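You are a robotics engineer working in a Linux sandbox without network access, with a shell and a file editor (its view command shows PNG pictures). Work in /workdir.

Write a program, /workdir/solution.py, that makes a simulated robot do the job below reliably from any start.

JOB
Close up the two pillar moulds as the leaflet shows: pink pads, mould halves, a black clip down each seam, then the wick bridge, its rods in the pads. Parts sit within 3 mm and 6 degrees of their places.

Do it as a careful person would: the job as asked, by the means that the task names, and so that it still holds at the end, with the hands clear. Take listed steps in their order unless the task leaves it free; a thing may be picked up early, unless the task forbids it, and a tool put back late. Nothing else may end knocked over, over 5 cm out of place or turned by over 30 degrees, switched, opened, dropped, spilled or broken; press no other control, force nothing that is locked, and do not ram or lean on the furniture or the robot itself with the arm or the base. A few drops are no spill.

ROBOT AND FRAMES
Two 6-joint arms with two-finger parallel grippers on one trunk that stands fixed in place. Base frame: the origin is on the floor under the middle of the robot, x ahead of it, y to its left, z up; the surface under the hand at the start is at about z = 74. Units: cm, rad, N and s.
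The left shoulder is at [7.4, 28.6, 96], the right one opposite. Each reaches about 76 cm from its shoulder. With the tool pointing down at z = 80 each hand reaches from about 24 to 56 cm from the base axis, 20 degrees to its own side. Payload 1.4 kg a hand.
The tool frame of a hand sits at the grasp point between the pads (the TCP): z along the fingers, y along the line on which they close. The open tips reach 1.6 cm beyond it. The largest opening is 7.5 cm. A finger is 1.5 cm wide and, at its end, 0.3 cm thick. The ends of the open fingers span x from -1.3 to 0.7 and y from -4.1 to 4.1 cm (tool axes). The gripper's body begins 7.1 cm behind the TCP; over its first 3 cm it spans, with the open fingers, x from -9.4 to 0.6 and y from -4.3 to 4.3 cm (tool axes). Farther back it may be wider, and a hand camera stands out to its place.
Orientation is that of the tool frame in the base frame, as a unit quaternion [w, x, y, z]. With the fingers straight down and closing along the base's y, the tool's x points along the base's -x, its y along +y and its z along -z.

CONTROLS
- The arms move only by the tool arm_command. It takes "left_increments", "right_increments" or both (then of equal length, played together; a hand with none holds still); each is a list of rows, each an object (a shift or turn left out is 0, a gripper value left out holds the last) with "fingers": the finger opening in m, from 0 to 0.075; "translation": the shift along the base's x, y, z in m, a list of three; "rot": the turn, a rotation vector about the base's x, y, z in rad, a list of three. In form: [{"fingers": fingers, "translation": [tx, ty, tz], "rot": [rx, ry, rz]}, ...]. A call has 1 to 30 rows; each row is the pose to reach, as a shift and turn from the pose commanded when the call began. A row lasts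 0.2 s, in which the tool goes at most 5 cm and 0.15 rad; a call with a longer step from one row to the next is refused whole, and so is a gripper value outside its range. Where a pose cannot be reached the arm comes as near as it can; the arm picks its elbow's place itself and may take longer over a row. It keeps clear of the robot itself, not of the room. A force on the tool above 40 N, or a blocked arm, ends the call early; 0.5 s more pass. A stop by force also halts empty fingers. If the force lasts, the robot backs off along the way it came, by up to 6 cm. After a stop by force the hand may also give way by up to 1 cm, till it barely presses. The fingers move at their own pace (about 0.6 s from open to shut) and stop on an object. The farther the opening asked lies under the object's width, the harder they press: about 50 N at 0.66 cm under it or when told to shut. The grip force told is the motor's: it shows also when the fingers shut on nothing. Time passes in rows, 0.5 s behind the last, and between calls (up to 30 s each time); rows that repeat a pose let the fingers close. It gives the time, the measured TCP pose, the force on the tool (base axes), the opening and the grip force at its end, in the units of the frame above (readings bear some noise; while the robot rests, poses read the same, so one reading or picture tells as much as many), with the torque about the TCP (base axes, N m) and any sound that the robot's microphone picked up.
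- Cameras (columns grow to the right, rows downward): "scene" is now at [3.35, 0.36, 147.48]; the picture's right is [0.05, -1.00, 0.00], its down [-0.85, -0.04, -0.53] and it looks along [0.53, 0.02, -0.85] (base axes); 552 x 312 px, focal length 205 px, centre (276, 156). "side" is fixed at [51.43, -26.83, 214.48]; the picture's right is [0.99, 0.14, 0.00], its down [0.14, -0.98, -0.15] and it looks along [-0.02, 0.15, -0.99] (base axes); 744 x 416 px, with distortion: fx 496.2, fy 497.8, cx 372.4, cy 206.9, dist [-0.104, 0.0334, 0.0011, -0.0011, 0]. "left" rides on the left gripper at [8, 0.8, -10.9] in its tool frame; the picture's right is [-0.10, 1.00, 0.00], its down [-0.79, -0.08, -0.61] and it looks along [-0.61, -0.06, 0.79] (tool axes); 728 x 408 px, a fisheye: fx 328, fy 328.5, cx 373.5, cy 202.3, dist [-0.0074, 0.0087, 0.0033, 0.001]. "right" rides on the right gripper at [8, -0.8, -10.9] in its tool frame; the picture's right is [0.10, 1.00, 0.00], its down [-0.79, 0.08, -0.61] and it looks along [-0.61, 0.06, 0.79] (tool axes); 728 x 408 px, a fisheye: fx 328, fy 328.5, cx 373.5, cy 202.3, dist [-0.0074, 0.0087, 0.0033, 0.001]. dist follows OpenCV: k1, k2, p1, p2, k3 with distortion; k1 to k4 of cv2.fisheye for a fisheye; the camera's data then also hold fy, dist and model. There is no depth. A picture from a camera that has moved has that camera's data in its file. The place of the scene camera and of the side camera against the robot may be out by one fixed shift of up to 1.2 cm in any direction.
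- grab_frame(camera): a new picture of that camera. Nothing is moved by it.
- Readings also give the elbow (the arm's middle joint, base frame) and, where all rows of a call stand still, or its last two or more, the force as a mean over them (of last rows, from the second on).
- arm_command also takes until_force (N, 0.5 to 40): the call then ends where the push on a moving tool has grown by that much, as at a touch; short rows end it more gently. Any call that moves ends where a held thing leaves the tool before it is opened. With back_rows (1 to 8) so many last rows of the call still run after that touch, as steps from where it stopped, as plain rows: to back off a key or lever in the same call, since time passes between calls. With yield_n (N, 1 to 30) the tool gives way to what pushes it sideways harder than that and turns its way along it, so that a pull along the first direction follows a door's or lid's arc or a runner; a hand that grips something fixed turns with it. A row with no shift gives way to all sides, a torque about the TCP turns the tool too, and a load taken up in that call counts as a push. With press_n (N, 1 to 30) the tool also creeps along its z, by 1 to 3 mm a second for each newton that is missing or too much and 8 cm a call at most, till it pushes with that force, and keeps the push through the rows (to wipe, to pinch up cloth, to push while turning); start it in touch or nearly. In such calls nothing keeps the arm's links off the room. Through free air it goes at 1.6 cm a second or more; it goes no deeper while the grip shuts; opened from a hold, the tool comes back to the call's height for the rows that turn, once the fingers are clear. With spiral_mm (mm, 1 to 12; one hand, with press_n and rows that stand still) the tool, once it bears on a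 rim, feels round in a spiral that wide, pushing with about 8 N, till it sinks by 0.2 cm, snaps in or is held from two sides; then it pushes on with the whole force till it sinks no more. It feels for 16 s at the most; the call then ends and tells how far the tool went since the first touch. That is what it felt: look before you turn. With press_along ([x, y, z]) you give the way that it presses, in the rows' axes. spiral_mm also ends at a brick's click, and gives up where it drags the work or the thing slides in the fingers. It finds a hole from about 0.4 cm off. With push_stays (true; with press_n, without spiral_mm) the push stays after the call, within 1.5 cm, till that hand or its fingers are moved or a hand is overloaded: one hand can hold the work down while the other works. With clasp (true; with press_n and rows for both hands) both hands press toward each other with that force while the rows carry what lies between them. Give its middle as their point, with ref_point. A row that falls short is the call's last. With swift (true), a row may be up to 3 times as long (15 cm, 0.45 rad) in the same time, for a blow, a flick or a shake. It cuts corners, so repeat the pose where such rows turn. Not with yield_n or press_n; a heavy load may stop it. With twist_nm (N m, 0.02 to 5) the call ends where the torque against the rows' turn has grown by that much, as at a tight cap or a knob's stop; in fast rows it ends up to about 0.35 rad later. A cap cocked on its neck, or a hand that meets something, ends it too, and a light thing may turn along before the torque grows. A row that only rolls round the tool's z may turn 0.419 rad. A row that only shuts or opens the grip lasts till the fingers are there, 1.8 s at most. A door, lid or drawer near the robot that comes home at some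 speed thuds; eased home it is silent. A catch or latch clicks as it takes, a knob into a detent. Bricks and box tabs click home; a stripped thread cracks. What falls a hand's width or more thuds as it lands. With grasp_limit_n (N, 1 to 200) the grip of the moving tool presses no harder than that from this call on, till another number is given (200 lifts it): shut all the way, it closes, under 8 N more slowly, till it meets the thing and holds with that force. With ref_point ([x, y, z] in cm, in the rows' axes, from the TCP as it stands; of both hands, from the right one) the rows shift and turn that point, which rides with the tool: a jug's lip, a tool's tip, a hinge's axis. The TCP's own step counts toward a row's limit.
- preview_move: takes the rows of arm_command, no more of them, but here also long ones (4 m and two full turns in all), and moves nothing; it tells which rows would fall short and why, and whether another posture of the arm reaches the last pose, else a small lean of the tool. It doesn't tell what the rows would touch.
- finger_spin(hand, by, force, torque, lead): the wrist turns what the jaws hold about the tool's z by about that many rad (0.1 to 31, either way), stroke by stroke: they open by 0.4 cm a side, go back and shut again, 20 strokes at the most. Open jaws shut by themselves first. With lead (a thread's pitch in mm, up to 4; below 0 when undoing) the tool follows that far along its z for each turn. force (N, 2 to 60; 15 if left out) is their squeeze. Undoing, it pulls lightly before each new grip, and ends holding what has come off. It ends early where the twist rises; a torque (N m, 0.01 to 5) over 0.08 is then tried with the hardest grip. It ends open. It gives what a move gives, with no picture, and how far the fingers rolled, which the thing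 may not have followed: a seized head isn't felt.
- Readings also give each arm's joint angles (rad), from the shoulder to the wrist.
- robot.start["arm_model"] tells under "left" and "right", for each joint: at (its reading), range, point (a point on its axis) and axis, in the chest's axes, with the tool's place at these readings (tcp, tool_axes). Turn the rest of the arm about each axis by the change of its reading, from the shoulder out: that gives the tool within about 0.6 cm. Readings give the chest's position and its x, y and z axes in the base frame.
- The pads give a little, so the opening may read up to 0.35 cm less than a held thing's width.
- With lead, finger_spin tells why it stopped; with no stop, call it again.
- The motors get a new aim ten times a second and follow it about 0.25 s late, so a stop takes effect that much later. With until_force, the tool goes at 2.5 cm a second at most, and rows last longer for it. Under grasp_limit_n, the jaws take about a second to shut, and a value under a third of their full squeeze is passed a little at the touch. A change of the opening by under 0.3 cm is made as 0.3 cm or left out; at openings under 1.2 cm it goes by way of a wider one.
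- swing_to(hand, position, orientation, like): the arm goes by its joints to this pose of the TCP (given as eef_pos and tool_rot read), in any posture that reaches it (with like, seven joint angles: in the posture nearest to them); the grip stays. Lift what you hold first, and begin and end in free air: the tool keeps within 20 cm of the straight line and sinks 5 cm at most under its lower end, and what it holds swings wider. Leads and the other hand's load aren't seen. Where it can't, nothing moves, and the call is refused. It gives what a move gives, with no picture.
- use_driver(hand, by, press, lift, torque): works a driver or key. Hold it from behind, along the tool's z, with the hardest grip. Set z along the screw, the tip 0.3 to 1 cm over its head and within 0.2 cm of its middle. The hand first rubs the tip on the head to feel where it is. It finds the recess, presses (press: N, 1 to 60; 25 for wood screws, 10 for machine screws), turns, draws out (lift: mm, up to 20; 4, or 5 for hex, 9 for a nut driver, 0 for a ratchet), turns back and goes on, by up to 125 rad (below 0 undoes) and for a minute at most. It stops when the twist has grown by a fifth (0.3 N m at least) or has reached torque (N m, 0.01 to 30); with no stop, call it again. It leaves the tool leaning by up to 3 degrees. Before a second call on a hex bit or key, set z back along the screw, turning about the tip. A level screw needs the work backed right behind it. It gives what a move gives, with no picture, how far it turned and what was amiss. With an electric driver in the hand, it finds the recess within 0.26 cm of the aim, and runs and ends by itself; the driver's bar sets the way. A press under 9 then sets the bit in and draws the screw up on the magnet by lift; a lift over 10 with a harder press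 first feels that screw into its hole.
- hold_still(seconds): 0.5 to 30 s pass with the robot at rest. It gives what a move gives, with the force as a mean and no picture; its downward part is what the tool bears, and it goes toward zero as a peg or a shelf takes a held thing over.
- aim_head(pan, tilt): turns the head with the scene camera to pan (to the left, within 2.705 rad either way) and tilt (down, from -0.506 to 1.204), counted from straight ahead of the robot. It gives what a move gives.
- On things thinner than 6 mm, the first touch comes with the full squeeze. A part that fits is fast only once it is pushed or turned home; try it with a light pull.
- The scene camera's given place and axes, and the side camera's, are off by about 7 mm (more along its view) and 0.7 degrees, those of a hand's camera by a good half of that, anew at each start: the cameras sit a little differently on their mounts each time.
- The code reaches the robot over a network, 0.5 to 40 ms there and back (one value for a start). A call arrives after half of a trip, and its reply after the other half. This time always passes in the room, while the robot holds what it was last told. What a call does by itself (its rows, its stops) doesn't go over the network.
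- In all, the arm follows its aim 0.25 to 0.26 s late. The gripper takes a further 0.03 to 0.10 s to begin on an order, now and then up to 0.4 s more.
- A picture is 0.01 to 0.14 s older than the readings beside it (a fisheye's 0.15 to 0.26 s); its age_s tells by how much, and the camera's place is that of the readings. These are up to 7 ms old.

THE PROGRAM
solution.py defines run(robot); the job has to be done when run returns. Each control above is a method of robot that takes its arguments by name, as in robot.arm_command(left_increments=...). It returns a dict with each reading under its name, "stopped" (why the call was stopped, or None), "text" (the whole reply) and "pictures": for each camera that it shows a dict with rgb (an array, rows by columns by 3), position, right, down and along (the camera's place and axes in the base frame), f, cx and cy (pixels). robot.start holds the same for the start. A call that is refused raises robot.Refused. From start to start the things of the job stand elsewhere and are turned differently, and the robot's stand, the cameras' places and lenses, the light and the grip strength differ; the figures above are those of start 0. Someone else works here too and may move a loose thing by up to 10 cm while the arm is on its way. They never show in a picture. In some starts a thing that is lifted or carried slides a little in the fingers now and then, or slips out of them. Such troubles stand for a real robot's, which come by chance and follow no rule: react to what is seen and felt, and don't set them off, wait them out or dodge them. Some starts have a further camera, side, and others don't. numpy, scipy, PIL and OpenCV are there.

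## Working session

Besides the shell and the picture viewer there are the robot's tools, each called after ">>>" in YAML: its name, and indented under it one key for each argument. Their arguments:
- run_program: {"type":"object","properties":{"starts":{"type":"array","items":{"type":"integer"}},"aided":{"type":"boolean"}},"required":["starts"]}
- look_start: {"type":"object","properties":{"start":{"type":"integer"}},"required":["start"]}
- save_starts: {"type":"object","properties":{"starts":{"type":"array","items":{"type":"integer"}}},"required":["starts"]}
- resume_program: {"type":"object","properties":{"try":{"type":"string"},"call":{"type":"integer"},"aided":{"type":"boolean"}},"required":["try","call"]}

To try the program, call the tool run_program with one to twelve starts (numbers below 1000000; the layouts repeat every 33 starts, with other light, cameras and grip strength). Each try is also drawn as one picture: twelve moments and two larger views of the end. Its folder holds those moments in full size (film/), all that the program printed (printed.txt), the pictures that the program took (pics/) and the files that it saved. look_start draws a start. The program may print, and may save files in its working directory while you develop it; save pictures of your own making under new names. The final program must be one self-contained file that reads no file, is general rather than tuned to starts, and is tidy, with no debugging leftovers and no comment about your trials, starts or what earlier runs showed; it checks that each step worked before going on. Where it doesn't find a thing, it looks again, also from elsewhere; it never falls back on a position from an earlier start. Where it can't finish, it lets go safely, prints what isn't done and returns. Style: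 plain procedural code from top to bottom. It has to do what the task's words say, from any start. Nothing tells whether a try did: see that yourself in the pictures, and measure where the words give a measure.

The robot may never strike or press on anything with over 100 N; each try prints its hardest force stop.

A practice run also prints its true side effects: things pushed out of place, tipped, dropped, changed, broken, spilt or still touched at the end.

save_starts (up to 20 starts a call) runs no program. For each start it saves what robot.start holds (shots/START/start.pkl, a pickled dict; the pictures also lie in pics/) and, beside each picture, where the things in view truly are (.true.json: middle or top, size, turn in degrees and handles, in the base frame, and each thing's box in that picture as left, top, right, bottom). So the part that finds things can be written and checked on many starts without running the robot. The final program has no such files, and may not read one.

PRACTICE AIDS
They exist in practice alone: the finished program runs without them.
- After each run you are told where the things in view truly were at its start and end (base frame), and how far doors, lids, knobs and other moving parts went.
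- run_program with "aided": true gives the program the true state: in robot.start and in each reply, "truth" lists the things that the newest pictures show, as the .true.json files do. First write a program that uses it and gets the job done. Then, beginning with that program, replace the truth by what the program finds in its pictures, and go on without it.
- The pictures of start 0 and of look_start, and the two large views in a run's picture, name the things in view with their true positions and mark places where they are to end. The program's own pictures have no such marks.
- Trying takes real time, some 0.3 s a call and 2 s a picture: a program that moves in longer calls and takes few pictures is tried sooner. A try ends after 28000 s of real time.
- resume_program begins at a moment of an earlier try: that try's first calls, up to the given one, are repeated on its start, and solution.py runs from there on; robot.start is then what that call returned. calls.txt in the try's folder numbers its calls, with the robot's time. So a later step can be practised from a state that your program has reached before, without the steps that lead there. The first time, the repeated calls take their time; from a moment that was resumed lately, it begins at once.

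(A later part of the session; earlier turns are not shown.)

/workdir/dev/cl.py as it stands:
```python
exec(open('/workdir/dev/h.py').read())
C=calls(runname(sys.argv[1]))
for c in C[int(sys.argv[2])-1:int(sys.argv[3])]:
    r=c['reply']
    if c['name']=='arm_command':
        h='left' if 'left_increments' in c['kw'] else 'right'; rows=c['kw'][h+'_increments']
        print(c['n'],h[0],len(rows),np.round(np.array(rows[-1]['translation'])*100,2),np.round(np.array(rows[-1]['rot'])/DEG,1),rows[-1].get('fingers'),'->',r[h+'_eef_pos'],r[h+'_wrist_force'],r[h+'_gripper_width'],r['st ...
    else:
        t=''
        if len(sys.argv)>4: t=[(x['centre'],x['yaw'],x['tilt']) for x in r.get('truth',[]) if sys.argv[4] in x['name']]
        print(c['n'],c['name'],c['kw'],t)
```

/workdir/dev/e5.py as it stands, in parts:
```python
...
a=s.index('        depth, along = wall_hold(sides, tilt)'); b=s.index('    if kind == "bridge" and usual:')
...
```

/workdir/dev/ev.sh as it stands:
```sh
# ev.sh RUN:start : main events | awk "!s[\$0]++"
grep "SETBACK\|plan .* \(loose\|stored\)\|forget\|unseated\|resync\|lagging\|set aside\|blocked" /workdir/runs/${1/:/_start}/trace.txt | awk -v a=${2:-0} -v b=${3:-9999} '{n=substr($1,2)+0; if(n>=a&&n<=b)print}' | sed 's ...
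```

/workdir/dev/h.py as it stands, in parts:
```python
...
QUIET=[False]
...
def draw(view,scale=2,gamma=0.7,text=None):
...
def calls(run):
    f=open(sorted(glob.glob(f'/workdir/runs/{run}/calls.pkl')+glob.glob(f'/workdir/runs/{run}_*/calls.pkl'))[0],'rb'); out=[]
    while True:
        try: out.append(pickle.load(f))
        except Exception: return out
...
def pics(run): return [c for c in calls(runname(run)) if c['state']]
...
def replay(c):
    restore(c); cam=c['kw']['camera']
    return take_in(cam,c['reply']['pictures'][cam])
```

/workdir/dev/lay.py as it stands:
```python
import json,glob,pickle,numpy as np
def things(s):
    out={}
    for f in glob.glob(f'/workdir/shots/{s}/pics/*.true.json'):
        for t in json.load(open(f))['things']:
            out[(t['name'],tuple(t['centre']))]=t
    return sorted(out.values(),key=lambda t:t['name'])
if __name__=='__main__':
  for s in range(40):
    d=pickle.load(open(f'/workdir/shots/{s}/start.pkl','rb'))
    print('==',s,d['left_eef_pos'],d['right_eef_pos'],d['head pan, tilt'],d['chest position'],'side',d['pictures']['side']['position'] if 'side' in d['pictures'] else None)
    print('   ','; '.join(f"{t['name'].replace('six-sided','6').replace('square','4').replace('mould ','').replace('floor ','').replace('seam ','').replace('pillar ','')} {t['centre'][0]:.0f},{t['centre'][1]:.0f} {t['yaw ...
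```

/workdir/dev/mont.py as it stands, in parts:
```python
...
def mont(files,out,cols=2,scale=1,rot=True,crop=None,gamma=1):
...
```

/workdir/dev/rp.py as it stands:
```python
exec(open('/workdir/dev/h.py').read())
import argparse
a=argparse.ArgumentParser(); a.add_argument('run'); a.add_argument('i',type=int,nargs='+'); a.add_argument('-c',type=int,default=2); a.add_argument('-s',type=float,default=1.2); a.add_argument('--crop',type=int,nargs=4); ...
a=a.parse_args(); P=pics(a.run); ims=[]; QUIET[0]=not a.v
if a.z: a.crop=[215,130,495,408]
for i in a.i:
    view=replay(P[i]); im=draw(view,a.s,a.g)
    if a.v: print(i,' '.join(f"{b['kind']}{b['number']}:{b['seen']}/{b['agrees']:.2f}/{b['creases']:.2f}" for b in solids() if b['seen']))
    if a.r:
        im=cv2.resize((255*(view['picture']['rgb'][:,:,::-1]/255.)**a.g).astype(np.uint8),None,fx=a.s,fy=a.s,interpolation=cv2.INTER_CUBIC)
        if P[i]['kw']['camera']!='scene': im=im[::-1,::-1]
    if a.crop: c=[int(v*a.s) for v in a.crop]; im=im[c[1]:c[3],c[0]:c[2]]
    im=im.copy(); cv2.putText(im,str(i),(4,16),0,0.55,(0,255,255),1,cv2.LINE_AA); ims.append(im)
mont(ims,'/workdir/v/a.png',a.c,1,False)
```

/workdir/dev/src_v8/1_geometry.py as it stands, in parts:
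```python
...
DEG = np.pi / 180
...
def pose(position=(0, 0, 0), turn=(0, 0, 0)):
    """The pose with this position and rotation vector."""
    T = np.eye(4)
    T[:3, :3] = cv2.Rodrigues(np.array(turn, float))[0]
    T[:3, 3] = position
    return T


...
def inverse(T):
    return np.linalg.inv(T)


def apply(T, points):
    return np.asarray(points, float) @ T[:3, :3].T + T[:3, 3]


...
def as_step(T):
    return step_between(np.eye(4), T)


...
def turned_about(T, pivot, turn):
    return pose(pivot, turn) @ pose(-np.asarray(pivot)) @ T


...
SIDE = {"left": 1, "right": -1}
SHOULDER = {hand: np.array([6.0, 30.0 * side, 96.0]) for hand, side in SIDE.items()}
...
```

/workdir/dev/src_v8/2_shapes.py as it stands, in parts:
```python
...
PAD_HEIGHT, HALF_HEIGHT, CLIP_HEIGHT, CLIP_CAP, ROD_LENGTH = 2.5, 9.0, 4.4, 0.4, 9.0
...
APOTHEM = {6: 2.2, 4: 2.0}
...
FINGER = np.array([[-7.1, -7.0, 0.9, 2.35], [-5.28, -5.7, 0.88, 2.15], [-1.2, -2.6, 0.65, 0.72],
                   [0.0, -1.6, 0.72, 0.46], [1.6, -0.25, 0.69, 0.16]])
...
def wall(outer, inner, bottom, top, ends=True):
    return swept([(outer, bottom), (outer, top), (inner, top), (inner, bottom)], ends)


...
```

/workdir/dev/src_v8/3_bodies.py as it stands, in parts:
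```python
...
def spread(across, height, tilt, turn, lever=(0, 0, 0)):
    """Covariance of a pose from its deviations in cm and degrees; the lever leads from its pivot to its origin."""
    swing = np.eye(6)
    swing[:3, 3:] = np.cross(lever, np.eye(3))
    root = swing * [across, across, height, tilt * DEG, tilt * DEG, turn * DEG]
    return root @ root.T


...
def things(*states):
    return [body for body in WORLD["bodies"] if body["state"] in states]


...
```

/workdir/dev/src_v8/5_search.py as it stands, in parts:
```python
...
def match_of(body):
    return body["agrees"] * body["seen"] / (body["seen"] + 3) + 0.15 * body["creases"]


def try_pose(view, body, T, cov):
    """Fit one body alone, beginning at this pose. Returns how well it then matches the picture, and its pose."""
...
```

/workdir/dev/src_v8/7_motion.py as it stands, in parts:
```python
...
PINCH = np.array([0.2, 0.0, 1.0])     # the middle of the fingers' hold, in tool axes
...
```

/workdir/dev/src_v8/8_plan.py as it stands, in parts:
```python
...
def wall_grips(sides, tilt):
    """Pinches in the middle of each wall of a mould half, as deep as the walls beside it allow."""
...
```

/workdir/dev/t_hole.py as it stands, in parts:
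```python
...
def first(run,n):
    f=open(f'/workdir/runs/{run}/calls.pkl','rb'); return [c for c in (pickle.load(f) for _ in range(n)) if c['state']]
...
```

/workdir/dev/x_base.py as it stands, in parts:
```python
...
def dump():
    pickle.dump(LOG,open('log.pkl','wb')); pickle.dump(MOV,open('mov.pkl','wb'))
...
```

View /workdir/v/a.png

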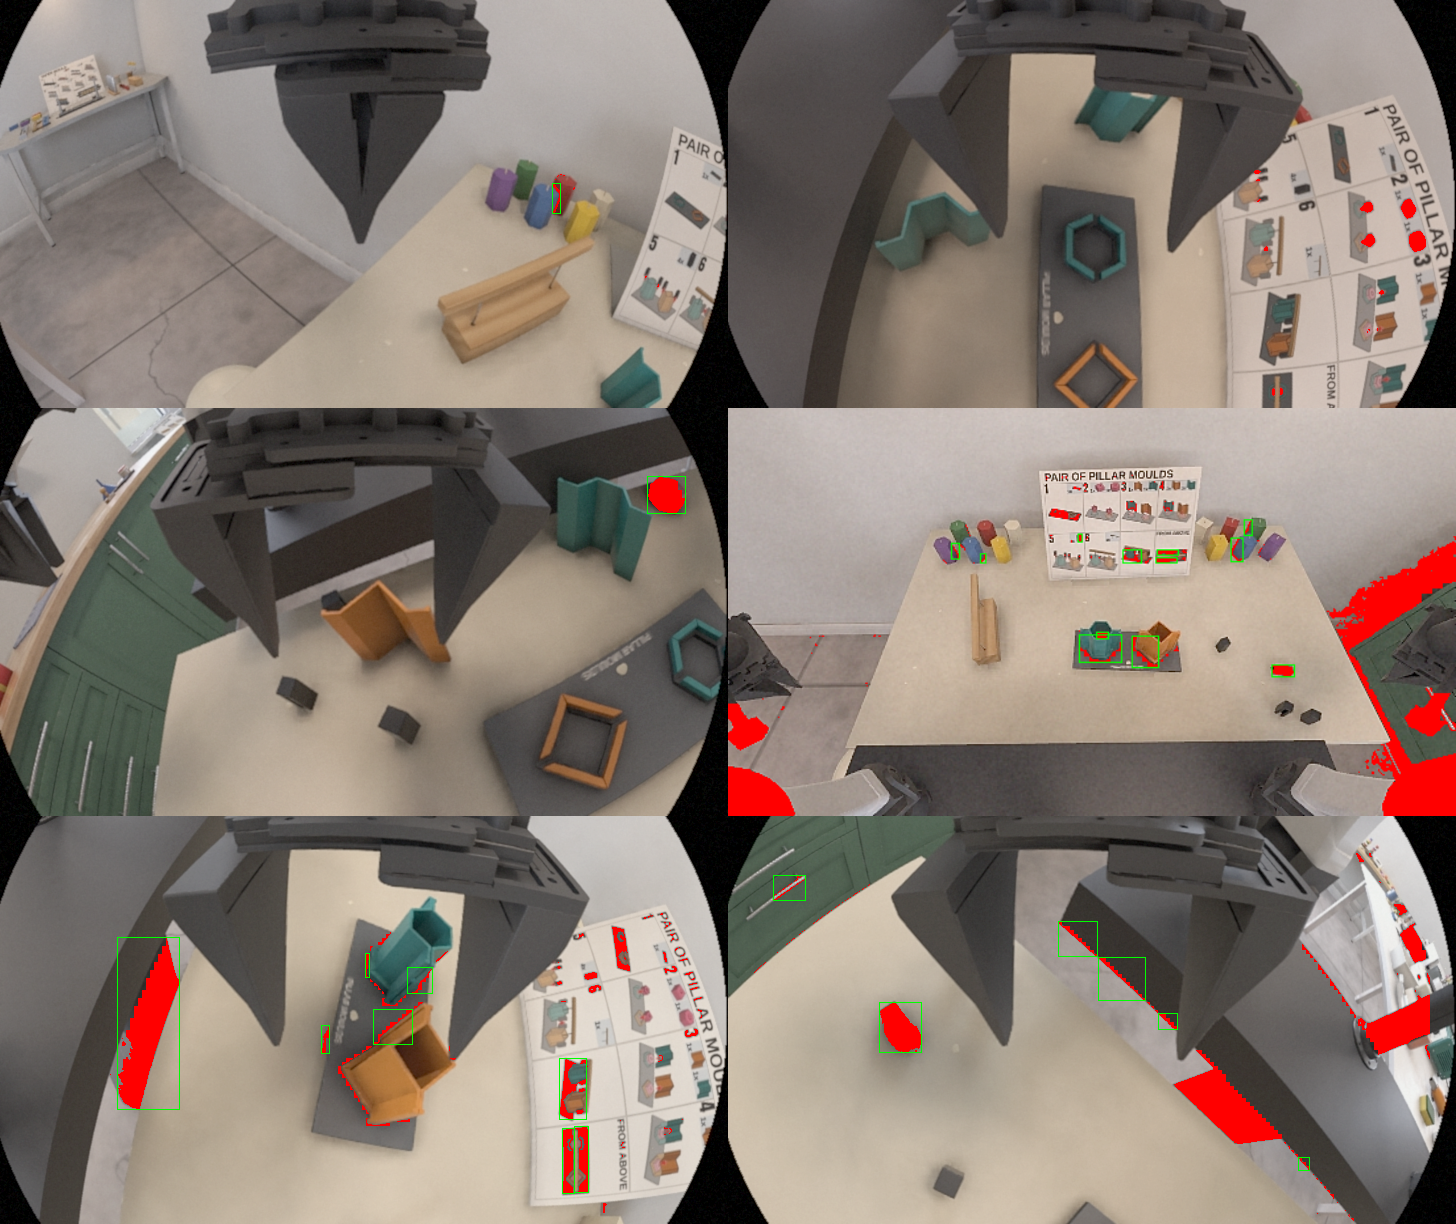

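```bash
cd /workdir/dev; export OMP_NUM_THREADS=1; for s in 41 2 15 20; do echo == $s; grep -B5 "hand meets" ../runs/016_start$s/trace.txt | grep -v "stripe\|reconsider\|JOB" | sed 's/  */ /g' | cut -c1-130; done
```

```text
== 41
[102 p41 t165] miss [-0. 0. 2.6] [-1.7 -0.6 -0.3] [-0.3 -0.2 -0. ]
[104 p42 t167] miss [-0. 0. 0.] [-1.1 0.1 -0.2] [-0. -0.1 0.2]
[105 p42 t169] closed 0.22
[107 p43 t171] plan half4 held right tilt 0 extra 0.0 cost 1.73 direct inf pick 0.0 seat 0.0 [42. 21.]
[111 p44 t180] SETBACK the hand meets something
== 2
[116 p45 t203] miss [0. 0. 0.] [-0.6 1.2 -4.9] [-1. 0.3 0. ]
[118 p46 t206] miss [0. 0. 0.] [-0.6 0.3 -4.7] [-0.2 0.2 -0.1]
[123 p46 t214] SETBACK the hand meets something
== 15
[149 p58 t274] search unread clip 0.4 [ 42.9 -19.2 74. ]
[151 p59 t277] search unread clip 0.45 [ 42.9 -19.3 74. ]
[151 p59 t277] miss [-0.1 2.6 3. ] [-0.6 -2.3 -0.4] [ 0.3 0.3 -0.7]
[156 p59 t285] SETBACK the hand meets something
--
[158 p60 t288] search unread clip 0.36 [ 43. -19.5 74. ]
[160 p61 t291] search unread clip 0.35 [ 43.3 -19.6 74. ]
[160 p61 t291] miss [-0.1 2.6 3. ] [-0.2 0.6 0.6] [-0.1 0.1 0.1]
[165 p61 t300] SETBACK the hand meets something
--
[167 p62 t305] search unread clip 0.33 [ 43.1 -19.7 74. ]
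[169 p63 t308] search unread clip 0.32 [ 42.7 -19.8 74. ]
[169 p63 t308] miss [-0.1 2.6 3. ] [-0.1 0.1 1.6] [-0. 0.3 0.1]
[174 p63 t316] SETBACK the hand meets something
== 20
[149 p58 t280] plan half4 loose right tilt 44 extra 11.8 cost 16.16 direct inf pick 13.81 seat 0.0 [ 57. -27.]
[153 p60 t299] miss [-2.6 0. 3. ] [ 2.1 -2.6 0.5] [-0. -0.1 -0.2]
[155 p61 t301] nearby base 12 loose 66 0.35 67 0.45 [0.18 0.02]
[155 p61 t301] miss [-2.6 0. -0. ] [-4.1 -5.3 -6.3] [-1.2 1. -0.6]
[160 p61 t310] SETBACK the hand meets something
--
[297 p118 t523] miss [-0.2 0. 1.2] [ 3. 5.2 -0.5] [ 0.7 -0.5 0.3]
[299 p119 t527] slid half6 0.46 0.67 34 [-3.2 1.5 -1.9 -1.1 -2.1 -0.1]
[299 p119 t527] miss [-0.2 0. 1.2] [1.1 3.1 4.2] [2.2 0.3 0.1]
[301 p120 t530] slid half6 0.4 0.59 28 [ 4.8 -0.3 -3.1 0.4 2.9 -1.3]
[301 p120 t530] miss [-0.2 0. 1.2] [-1.5 -7.1 -8.8] [-2.9 0.2 -1.3]
[303 p120 t534] SETBACK the hand meets something
```

```bash
cd /workdir/dev; export OMP_NUM_THREADS=1; f(){ python cl.py "$@" | sed 's/  */ /g; s/None//g' | cut -c1-150; }; f 016:41 108 112 "square mould half"; echo; f 016:2 113 123 "square mould half"; echo;  f 016:15 150 156 "square mould half"; sh ev.sh 016:15 140 200; python rp.py 016:2 44 45 46 -c 3 -s 1.6 -z; cp ../v/a.png ../v/b.png; python rp.py 016:15 58 59 -c 2 -s 1
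```

```text
108 r 18 [-27.57 24.27 0.24] [ 4.4 3.9 -45.7]  -> [40.45, 25.65, 89.36] [2.3, 5.1, 2.2] 0.19 
109 grab_frame {'camera': 'right'} [([56.4, -20.6, 78.5], 3.0, 0), ([41.1, 23.6, 83.7], 63.0, 3)]
110 r 10 [-0.58 -1.32 -4.92] [-2. 3.3 -1.5]  -> [39.99, 24.35, 85.0] [-1.1, -0.8, 2.4] 0.19 
111 r 4 [0.05 0.54 1.69] [ 1.9 -1.3 -0.4]  -> [40.0, 24.45, 85.14] [3.4, 8.0, -0.5] 0.19 
112 r 9 [0.03 0.04 2.76] [-1.1 0.8 0.8]  -> [39.91, 24.36, 88.17] [-0.1, 0.7, 0.7] 0.19 

113 r 9 [ 0.12 -0.07 -2.56] [0. 0. 0.2]  -> [38.99, -15.85, 83.11] [-0.2, -0.1, 1.7] 2.31 
114 grab_frame {'camera': 'right'} [([52.1, -16.5, 78.5], 5.0, 0), ([40.6, -16.6, 78.5], 168.0, 0)]
115 r 9 [-0.11 0.16 -0.47] [-0.5 0. 0. ]  -> [39.08, -15.49, 83.09] [0.6, 0.8, 4.1] 2.31 
116 grab_frame {'camera': 'right'} [([52.1, -16.5, 78.5], 5.0, 0), ([40.6, -16.4, 78.6], 168.0, 2)]
117 r 9 [-0.06 0.12 -0.49] [-1. 0.3 0. ]  -> [39.06, -15.38, 83.04] [-0.6, 0.1, 4.8] 2.31 
118 grab_frame {'camera': 'right'} [([52.1, -16.5, 78.5], 5.0, 0), ([40.6, -16.4, 78.6], 168.0, 2)]
119 r 9 [-0.06 0.03 -0.47] [-0.2 0.2 -0.1]  -> [39.14, -14.97, 83.03] [-2.1, -2.0, 8.2] 2.3 
120 r 5 [0.46 0.62 1.91] [ 2. -1.3 0. ]  -> [39.06, -14.87, 83.23] [-3.0, -0.3, -1.0] 2.31 
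121 r 3 [-0.08 0.1 0.2 ] [ 0.6 0.3 -0.1]  -> [39.06, -14.89, 83.25] [0.3, 0.0, -0.8] 2.31 
122 r 3 [0. 0. 0.] [0. 0. 0.] 0.023 -> [39.06, -14.87, 83.24] [-0.2, 0.2, 0.0] 2.31 
123 r 7 [0. 0.01 3.5 ] [0. 0. 0.]  -> [38.79, -14.92, 86.37] [-0.3, -0.2, -0.9] 2.31 

150 r 9 [ 0.06 0.1 -2.32] [-0.4 0.5 0.5]  -> [41.57, -17.55, 79.3] [-0.1, -0.3, 0.5] 2.26 
151 grab_frame {'camera': 'right'} [([59.4, -30.9, 78.5], -24.0, 0), ([42.8, -25.1, 75.4], -178.0, 90)]
152 r 9 [-0.06 -0.23 -3.04] [ 0.3 0.3 -0.7]  -> [41.83, -17.83, 78.0] [-1.5, 2.9, 7.9] 2.26 
153 r 5 [0.45 0.07 2.07] [-1.8 -1.6 0.4]  -> [41.88, -17.91, 78.19] [-1.9, -0.7, 0.6] 2.26 
154 r 3 [ 0.05 -0.08 0.19] [-0.5 -0.2 0.1]  -> [41.91, -17.92, 78.24] [2.2, 0.7, -0.8] 2.26 
155 r 3 [0. 0. 0.] [0. 0. 0.] 0.023 -> [41.87, -17.88, 78.22] [-0.4, -0.6, 0.1] 2.26 
156 r 7 [-0.12 3.5 -0.02] [0. 0. 0.]  -> [41.88, -14.59, 78.29] [-1.4, -1.8, 0.1] 2.26 
[147 p57] plan half4 loose right tilt 68 extra 0.1 cost 3.68 direct inf pick 0.68 seat 0.0 [ 39. -38.]
[156 p59] SETBACK the hand meets something
[156 p59] plan half4 loose right tilt 68 extra 0.1 cost 7.64 direct inf pick 4.64 seat 0.0 [ 39. -38.]
[165 p61] SETBACK the hand meets something
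[165 p61] plan half4 loose right tilt 68 extra 0.1 cost 11.63 direct 24.01 pick 8.63 seat 0.0 [ 39. -38.]
[174 p63] SETBACK the hand meets something
[174 p63] plan half4 loose left tilt -36 extra 9.9 cost 12.64 direct 24.01 pick 9.91 seat 0.0 [ 48. -14.]
[200 p72] plan half4 loose right tilt 4 extra 0.0 cost 0.0 direct 0.0 pick 0.0 seat 0.0 None
```

View /workdir/v/b.png

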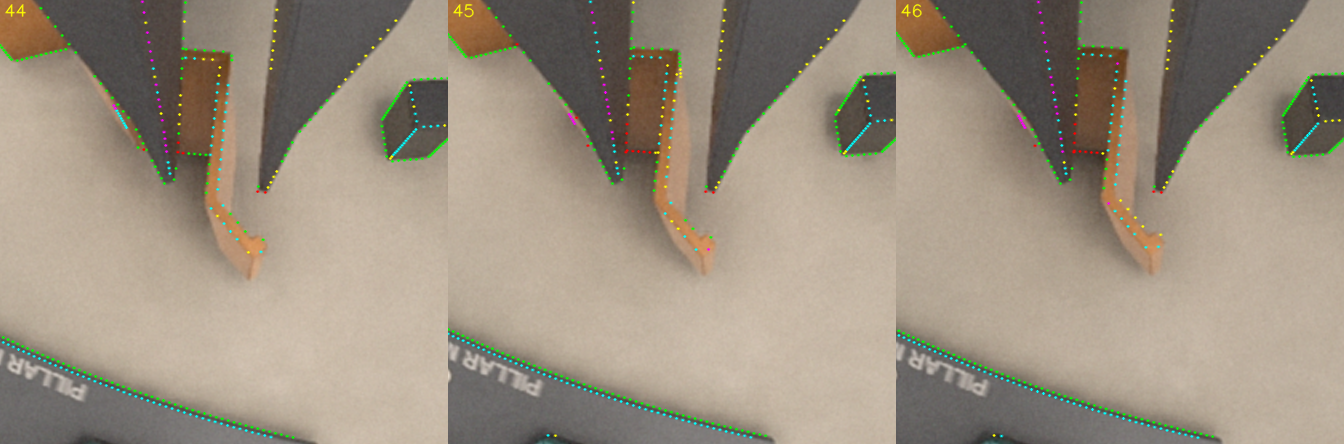

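View /workdir/v/a.png

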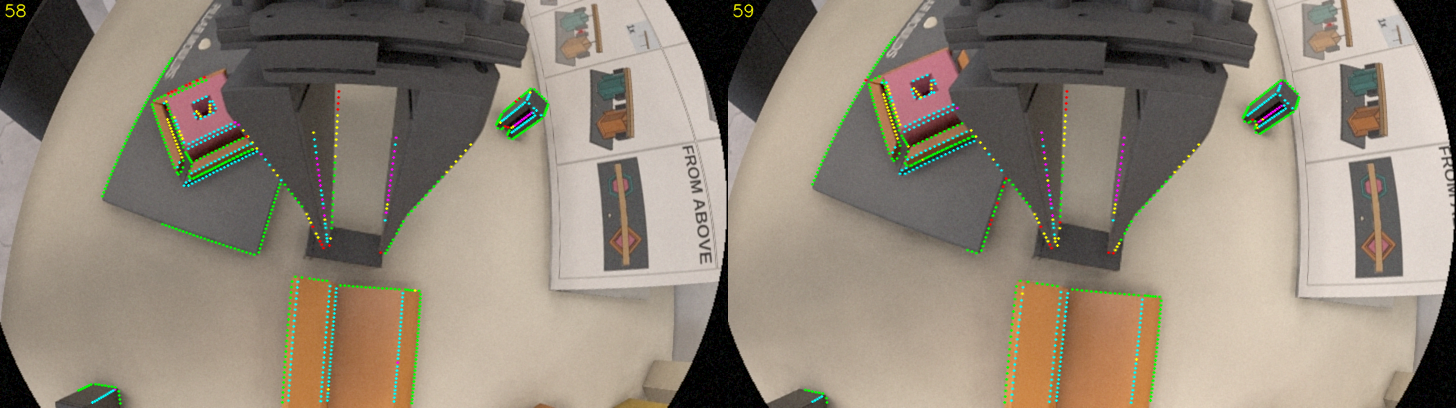

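```bash
cd /workdir/dev; export OMP_NUM_THREADS=1; sh tr.sh 016:20 228 325 | grep -v "stripe\|JOB" | sed 's/  */ /g' | cut -c1-120 | head -70; grep -n "^FINGER" -A3 src/2_shapes.py
```

```text
[228 p88 t412] seated half4 [ 0.5 0.1 0.2 0. -0. -0.1] 124 0.97
[228 p88 t412] plan half6 loose left tilt 12 extra 0.0 cost 1.34 direct 1.34 pick 0.0 seat 0.02 None
[231 p89 t420] reconsider half4 17 89 0.9 88 0.9 0.76 0.0 0
[233 p90 t424] squared 21 [np.float64(0.86), np.float64(0.71), np.float64(0.79), np.float64(0.86)]
[233 p90 t424] miss [-0. 0. 2.6] [-1.9 -1.2 1.2] [0.6 0.2 0.7]
[235 p91 t426] reconsider half4 17 58 0.92 53 0.94 0.75 0.1 4
[235 p91 t426] miss [-0. 0. 0.] [-1.7 0.6 -2. ] [ 0.3 0.3 -0.2]
[237 p92 t429] squared 21 [np.float64(0.77), np.float64(0.8), np.float64(0.43), np.float64(0.81)]
[237 p92 t429] miss [-0. 0. 0.] [ 0.5 0.4 -0.1] [-0.3 -0. -0.6]
[238 p92 t431] closed 0.56
[240 p93 t433] plan half6 held left tilt 0 extra 0.0 cost 1.41 direct 1.41 pick 0.0 seat 0.02 None
[244 p95 t441] miss [-0.7 0. 2.6] [-0. 1. 0.] [0.4 0.3 1. ]
[246 p96 t444] miss [-0.2 0. 1.2] [ 2. -3. 3.8] [-0.6 0.4 1.5]
[248 p97 t447] slid half6 0.32 0.5 96 [ 0.9 -3.7 -3.5 2.1 -0.4 1.6]
[248 p97 t447] miss [-0.2 0. 1.2] [-1.6 1.5 -3.1] [ 0.5 1. -2.7]
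[250 p98 t450] slid half6 0.51 0.65 94 [ 1.1 -0.3 5.8 0.4 0.1 0.4]
[250 p98 t450] miss [-0.2 0. 1.2] [0.7 0. 4.3] [ 0.4 -0.1 0.5]
[253 p99 t454] pressed 0 [ 4.4 -1.9 6.1] [-1. -1.3 0.8]
[256 p100 t460] pressed 0.4 [ 2.6 -2.1 5. ] [-1.4 -0.2 1.2]
[259 p101 t465] miss [-0. 0.1 1.2] [ 2.3 -0.6 -1.2] [-0.3 -0.3 3.3]
[261 p102 t468] miss [-0. 0.1 1.2] [ 2.2 -2. 1.4] [-1.1 -0.9 -0.1]
[263 p103 t471] slid half6 0.42 0.54 87 [ 1.8 0.3 2.6 -0.6 1.2 -0.3]
[263 p103 t471] miss [-0. 0.1 1.2] [-1.1 1.3 2.8] [ 0.6 0.1 -2.2]
[265 p104 t474] miss [-0. 0.1 1.2] [ 2.4 -0.4 -1.5] [-0.4 -2. 0.8]
[267 p105 t477] miss [-0. 0.1 1.2] [-3. -0.7 1.4] [ 0.3 2.1 -1. ]
[269 p106 t480] miss [-0. 0.1 1.2] [-0.6 1.8 -2.1] [0.5 0.6 0.9]
[272 p107 t484] pressed 0 [-1.6 3.1 0.1] [ 3.6 0.5 -5.3]
[276 p108 t489] slid half6 0.87 1.02 86 [ 0.4 -5.7 8.3 0.1 -0.2 -6.2]
[276 p108 t489] seated half6 [-1.2 -5.8 8.3 0.1 -0.2 -6.2] 86 0.93
[276 p108 t489] SETBACK it doesn't sit right
[276 p108 t489] plan half6 loose left tilt 8 extra 0.0 cost 0.03 direct 0.03 pick 0.0 seat 0.02 None
[280 p110 t498] reconsider half4 17 59 0.94 59 0.97 0.71 0.0 0
[280 p110 t498] miss [-0. 0. 2.6] [ 0.2 0.6 -5. ] [0.7 0.2 0.6]
[282 p111 t500] reconsider half4 17 53 0.83 53 0.82 0.58 0.0 0
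[282 p111 t500] miss [-0. 0. 0.] [-0.8 0.8 -0.4] [ 0.1 0.2 -0.3]
[283 p111 t502] closed 0.53
[285 p112 t505] plan half6 held left tilt 0 extra 0.0 cost 0.04 direct 0.04 pick 0.0 seat 0.02 None
[289 p114 t511] miss [-0.7 0. 2.6] [-1.3 4.4 -0.4] [ 2.5 -0.3 1.4]
[291 p115 t514] miss [-0.7 0. 2.6] [-0.8 -4.1 1.4] [-2. 0.9 -1.2]
[293 p116 t517] miss [-0.7 0. 2.6] [ 0.3 -0.6 3. ] [-0.3 -0.4 0.7]
[295 p117 t520] miss [-0.2 0. 1.2] [ 2.2 2.7 -5.9] [ 0.1 -0. -0. ]
[297 p118 t523] slid half6 0.43 0.56 58 [-0.6 0.1 4.2 0.4 0.4 1.1]
[297 p118 t523] miss [-0.2 0. 1.2] [ 3. 5.2 -0.5] [ 0.7 -0.5 0.3]
[299 p119 t527] slid half6 0.46 0.67 34 [-3.2 1.5 -1.9 -1.1 -2.1 -0.1]
[299 p119 t527] miss [-0.2 0. 1.2] [1.1 3.1 4.2] [2.2 0.3 0.1]
[301 p120 t530] slid half6 0.4 0.59 28 [ 4.8 -0.3 -3.1 0.4 2.9 -1.3]
[301 p120 t530] miss [-0.2 0. 1.2] [-1.5 -7.1 -8.8] [-2.9 0.2 -1.3]
[303 p120 t534] SETBACK the hand meets something
[303 p120 t534] plan half6 held left tilt 0 extra 0.0 cost 0.04 direct 0.04 pick 0.0 seat 0.02 None
[307 p122 t540] miss [-0.7 0. 2.6] [-1. -0.7 1.5] [ 1.9 0. -2.7]
[309 p123 t542] miss [-0.2 0. 1.2] [-0.9 -1.2 0. ] [ 0.4 -0.7 -3.3]
[311 p124 t545] miss [-0.2 0. 1.2] [0.4 1.2 1.6] [ 0.9 -0.1 0.3]
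[314 p125 t549] pressed 0 [ 1.2 0.7 10.9] [ 0.8 -1.5 0.7]
[317 p126 t555] slid half6 0.45 0.66 29 [-2.9 -1.1 -0.9 0. -2.1 0.5]
[317 p126 t555] pressed 0.4 [-1.6 -5.4 11.9] [-2.2 -0.7 -0.4]
[320 p127 t560] miss [-0.2 -0.1 1.2] [ 2.6 -1.2 -1.8] [-1.6 -0.5 3.7]
[322 p128 t563] slid half6 0.55 0.87 42 [ 5.5 -0.2 2.8 0.1 4.3 2.9]
[322 p128 t563] miss [-0.2 -0.1 1.2] [ 3.3 -3.5 3.4] [-1.9 -0.5 -0.2]
[324 p129 t566] miss [-0.2 -0.1 1.2] [-2.8 -0.3 1.1] [-0.4 0.5 -0.1]
12:FINGER = np.array([[-7.1, -7.0, 0.9, 2.35], [-5.28, -5.7, 0.88, 2.15], [-1.2, -2.6, 0.65, 0.72],
13-                   [0.0, -1.6, 0.72, 0.46], [1.6, -0.25, 0.69, 0.16]])
14-
15-
```

```bash
cd /workdir/dev; export OMP_NUM_THREADS=1; cat > t_lag.py <<'E'
exec(open('/workdir/dev/h.py').read())
for d in sorted(glob.glob('/workdir/runs/01[56]_start*')):
    C=calls(d.split('/')[-1]); cmd={}; out=[]
    for c in C:
        if c['state']:
            st=pickle.loads(c['state']); cmd={h:st['arms'][h]['command'][:3,3].copy() for h in SIDE}
        elif c['name']=='arm_command' and cmd:
            h='left' if 'left_increments' in c['kw'] else 'right'; r=c['reply']; cmd[h]=cmd[h]+np.array(c['kw'][h+'_increments'][-1]['translation'])*100
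            if r['stopped']: cmd[h]=np.array(r[h+'_eef_pos'])
            lag=r[h+'_eef_pos']-cmd[h]
            if lag[2]>1.4: out.append(f"{c['n']}:{lag[2]:.1f}/{r[h+'_wrist_force'][2]:.0f}N/r{np.hypot(*(cmd[h]-SHOULDER[h])[:2]):.0f}")
    if out: print(d[-11:],' '.join(out[:12]))
E
python t_lag.py
```

```text
/015_start1 245:1.6/6N/r42 246:1.6/6N/r42
015_start33 32:1.4/7N/r40 33:1.4/7N/r40 44:1.4/8N/r40 45:1.4/7N/r40
015_start35 134:1.6/6N/r45 142:1.5/5N/r45 147:2.0/10N/r44 149:2.4/8N/r44 150:2.4/9N/r44
015_start41 43:1.5/4N/r56 48:1.8/6N/r54
015_start49 107:2.0/8N/r44
015_start56 202:1.4/7N/r42 389:1.4/4N/r54 391:2.6/6N/r53
015_start70 263:1.4/2N/r63
016_start15 96:2.6/3N/r43 152:2.1/8N/r37 161:2.0/8N/r37 170:1.9/7N/r37 186:1.4/1N/r61
/016_start2 117:1.5/5N/r36 119:1.9/8N/r36 172:1.5/6N/r45
016_start20 156:1.6/6N/r48 170:1.5/2N/r68 172:1.7/6N/r68 174:2.0/3N/r68 176:2.3/3N/r67 178:2.5/5N/r68 180:2.8/5N/r69 182:3.1/4N/r69 184:3.3/5N/r69 186:3.6/6N/r70 188:5.2/4N/r70 189:2.0/-0N/r70
016_start41 110:1.7/2N/r64
/016_start6 160:2.4/1N/r49 191:1.5/6N/r40 192:1.5/6N/r40
```

```bash
cd /workdir/dev; export OMP_NUM_THREADS=1; for r in 014 015 016; do echo $r; cat ../runs/${r}_start*/trace.txt | awk '/plan half. loose/{k=$5;t=$9} /plan (pad|clip|bridge|unread)/{k=""} /closed/&&k!=""{print k"/"t":"$5}' | sort -t/ -k1,1 -k2,2n | sed 's/half//' | awk -F: '$2>0.33' | paste -sd' '; done; grep -n -B2 -A12 'family(kind) == "half"' src_v7/8_plan.py | sed -n '1,200p' | grep -A10 'if family(kind) == "half"' | tail -14; python - <<'E'
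exec(open('/workdir/dev/h.py').read())
for s in(4,6):
  print([(t,round(HALF_HEIGHT-apply(wall_grips(s,t)[0][0],PINCH)[2],2)) for t in (-28,-16,-4,4,12,24,36,48,64)].__repr__().replace('np.float64',''))
E
python rp.py 016:20 92 93 95 96 97 108 -c 3 -s 1.7 -z
```

```text
014
6/8:0.36 6/8:0.48
015

016
4/-36:0.42 4/-16:0.4 6/8:0.35 6/8:0.53 6/12:0.56 6/24:0.37 6/32:0.42
43-        over_rim = RIM_TOP - PLATE_TOP + 0.15 + 0.6 * np.cos(tilt * DEG) + 0.47 * abs(np.sin(tilt * DEG))
44-        point, along = Z * (over_rim if usual else PAD_HEIGHT / 2), usual * max(0, tilt - 30) / 35
--
50:    if family(kind) == "half" and abs(tilt) < 80:
51-        depth, along = wall_hold(sides, tilt)
52-        point = [APOTHEM[sides] + WALL / 2, 0, HALF_HEIGHT - depth]
53-        return [(pose(turn=Z * face * DEG) @ grip_pose(point, flip, tilt, along), 3 * max(0, 0.8 - depth) ** 2)
54-                for face in faces[:sides // 2] for flip in (0, 180)]
55-    if kind == "bridge" and usual:
56-        grips = [(grip_pose(Z * (ROD_LENGTH + 0.62), face, tilt, along, skew) @ pose(-Z * back), abs(along) / 20 + cost)
57-                 for along in (-9, -6, -4, 0, 4, 6, 9) for face in (90, 270)
58-                 for skew, back, cost in ((0, 0, 0), (-90, 0.3, ODD), (90, 0.3, ODD))]
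59-        return [(grip, cost) for grip, cost in grips if gripper_gaps(grip[None], CLOUDS[kind], 3.6)[0] > 0.4]
60-    return []
[(-28, (0.3)), (-16, (1.0)), (-4, (1.3)), (4, (1.3)), (12, (1.3)), (24, (1.3)), (36, (1.3)), (48, (1.3)), (64, (0.8))]
[(-28, (-0.25)), (-16, (-0.0)), (-4, (0.45)), (4, (0.7)), (12, (0.85)), (24, (0.9)), (36, (0.8)), (48, (0.45)), (64, (0.1))]
```

View /workdir/v/a.png

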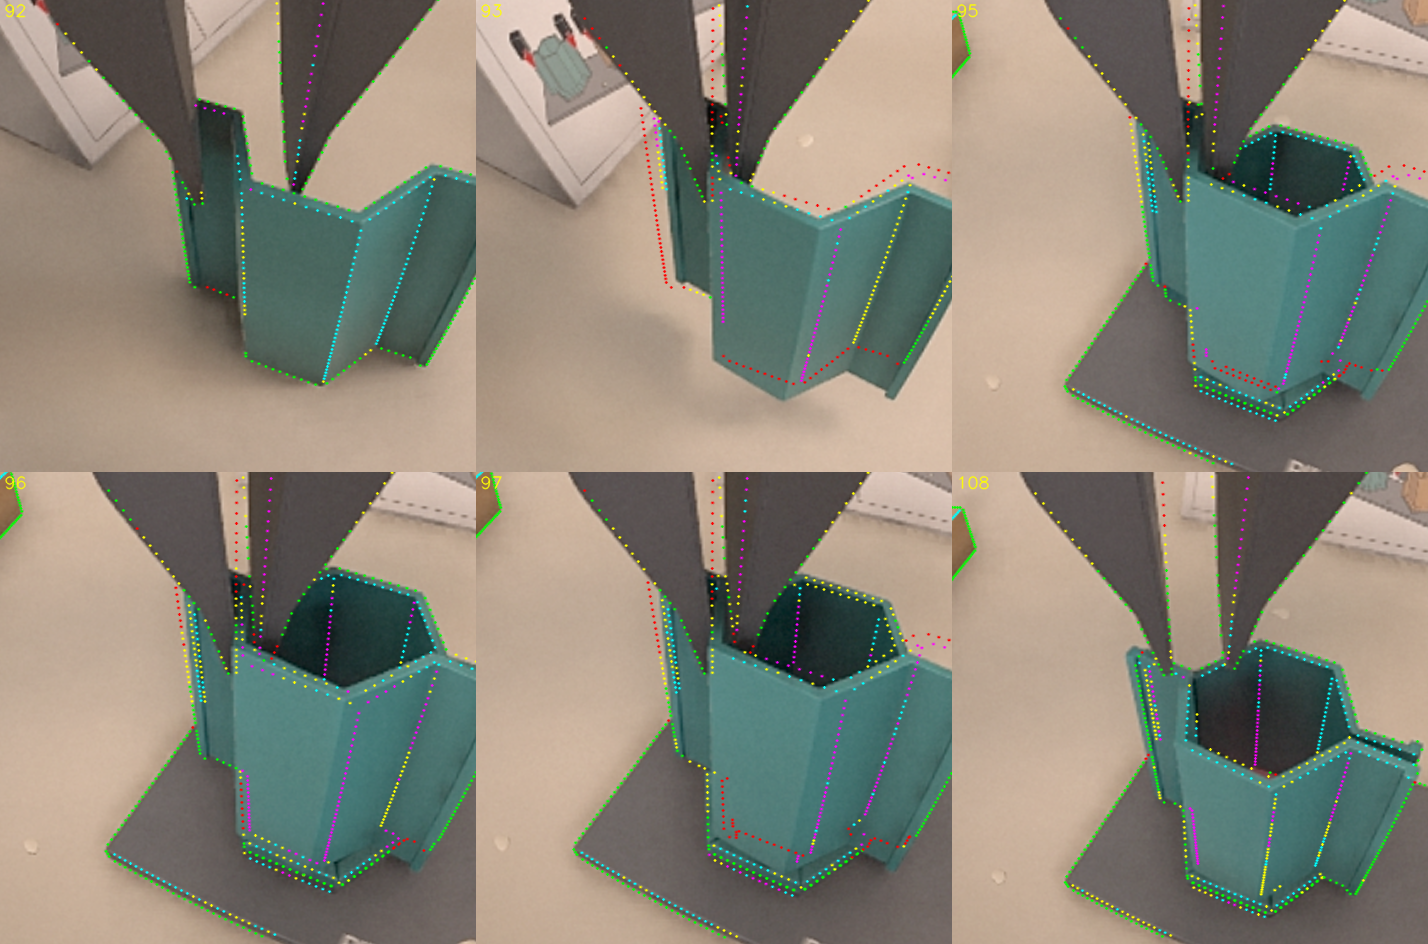

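```bash
cd /workdir/dev; export OMP_NUM_THREADS=1; cat > t_wall.py <<'E'
exec(open('/workdir/dev/h.py').read())
rows=[]
outline=np.concatenate([np.linspace(FINGER[i,[e,0]],FINGER[i+1,[e,0]],80) for e in(1,2) for i in(1,2,3)]); O=np.c_[outline[:,0],0*outline[:,0],outline[:,1]]
for d in sorted(glob.glob('/workdir/runs/01[3-9]_start*')):
    last=None
    for c in pics(d.split('/')[-1]):
        st=pickle.loads(c['state']); h=[b for b in st['bodies'] if b['state']=='held' and b['kind'].startswith('half')]
        if h and last is None and not h[0].get('fell'):
            b=h[0]; G=inverse(b['first rest']); s=int(b['kind'][-1]); p=apply(G,PINCH); faces=np.arange(1,s,2)*np.pi/s; k=np.argmin(abs(faces-np.arctan2(p[1],p[0]))); G=pose(turn=-Z*faces[k])@G
            P=apply(G,O); P=P[P[:,2]<HALF_HEIGHT]; sg=np.sign(G[1,0]); a=P[:,1]*sg; L=APOTHEM[s]*np.tan(np.pi/s)
            back='flange' if (k==0 and sg>0) or (k==len(faces)-1 and sg<0) else 'wall'; front='flange' if (k==0 and sg<0) or (k==len(faces)-1 and sg>0) else 'wall'
            rows.append((s,back,front,round(b['parent']['opening'],2),round(L+a.min(),2),round(L-a.max(),2),round(HALF_HEIGHT-p[2],2),round(np.arcsin(G[1,2]*sg)/DEG),d[-11:]))
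        last=h[0] if h else None
pickle.dump(rows,open('/tmp/wall.pkl','wb'))
import itertools
for k,g in itertools.groupby(sorted(rows),key=lambda r:r[:3]):
    g=list(g); A=np.array([r[3:8] for r in g]); ok=A[:,0]<.3
    print(k,len(g),'ok: back',np.percentile(A[ok,1],[0,25,50]),'front',np.percentile(A[ok,2],[0,25,50]))
    for r in g:
        if r[3]>=.3: print('    ',*r[3:])
E
python t_wall.py
```

```text
(4, 'flange', 'wall') 52 ok: back [0.17 0.74 0.82] front [0.   0.74 0.83]
(4, 'wall', 'flange') 67 ok: back [0.62 0.78 0.84] front [0.3  0.77 0.84]
(6, 'flange', 'wall') 29 ok: back [0.11 0.23 0.29] front [0.13 0.23 0.29]
     0.56 0.28 0.28 0.84 -12 016_start20
(6, 'wall', 'flange') 50 ok: back [0.1  0.22 0.26] front [-0.08  0.24  0.3 ]
     0.3 0.42 0.23 0.6 -4 014_start22
     0.36 0.26 0.28 0.8 -8 014_start36
(6, 'wall', 'wall') 35 ok: back [0.19 0.24 0.28] front [0.07 0.24 0.28]
     0.3 0.22 0.35 0.77 -8 /016_start5
     0.31 0.27 0.25 0.83 -8 015_start49
     0.33 0.08 0.37 0.91 -8 013_start22
     0.33 0.13 0.37 0.87 -8 /016_start9
     0.48 0.25 0.28 0.82 -8 014_start36
     0.53 0.26 0.36 0.71 -8 016_start20
```

```bash
cd /workdir/dev; export OMP_NUM_THREADS=1; cat > t_re.py <<'E'
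exec(open('/workdir/dev/h.py').read())
QUIET[0]=True; P=pics(sys.argv[1]); ims=[]
for i in map(int,sys.argv[2:]):
    view=replay(P[i]); th=things('held')[0]; first=th['first rest']; rng=np.random.default_rng(0); res=[]; m0=match_of(th); f=th['parent']
    for k in range(60):
        st=turned_about(pose(rng.normal(0,[.3,.05,.3]))@first,PINCH,rng.normal(0,3,3)*DEG)
        res.append(try_pose(view,th,st,spread(.3,.3,4,4,first[:3,3]-PINCH)))
    res.sort(key=lambda r:-r[0]); print(i,'was',round(m0,2),'fingers',as_step(f['T'])*np.repeat([10,1/DEG],3),f['seen'],round(f['agrees'],2))
    for s,T in res[:2]:
        D=T@inverse(first); print('  ',round(s,2),(apply(D,PINCH)-PINCH)*10,as_step(D)[3:]/DEG)
    th['T']=res[0][1]; ims.append(draw(view,1.7)[221:693,365:841])
mont(ims,'/workdir/v/a.png',3,1,False)
E
python t_re.py 016:20 93 95 112; grep -n "closed 0.48\|closed 0.36" ../runs/014_start36/trace.txt
```

```text
93 was 0.46 fingers [ 1.52 -1.55 -1.03  0.02 -0.31 -0.18] 74 0.77
   1.06 [-1.43  0.48 -0.76] [ 1.88  2.05 11.48]
   1.06 [-1.47  0.46 -0.7 ] [ 1.88  2.07 11.49]
95 was 0.61 fingers [ 1.55 -1.55 -1.12  0.02 -0.32 -0.17] 74 0.77
   1.06 [-1.52  0.43 -0.65] [ 1.82  2.3  11.3 ]
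   1.06 [-1.52  0.44 -0.68] [ 1.82  2.29 11.31]
112 was 0.49 fingers [ 1.42 -1.58 -0.78  0.07 -0.29 -0.05] 72 0.67
   0.99 [-1.38  0.24 -0.16] [1.62 1.38 9.71]
   0.99 [-1.44  0.23 -0.04] [1.59 1.47 9.73]
109:[73 p30 t116] closed 0.48
176:[168 p67 t270] closed 0.36
```

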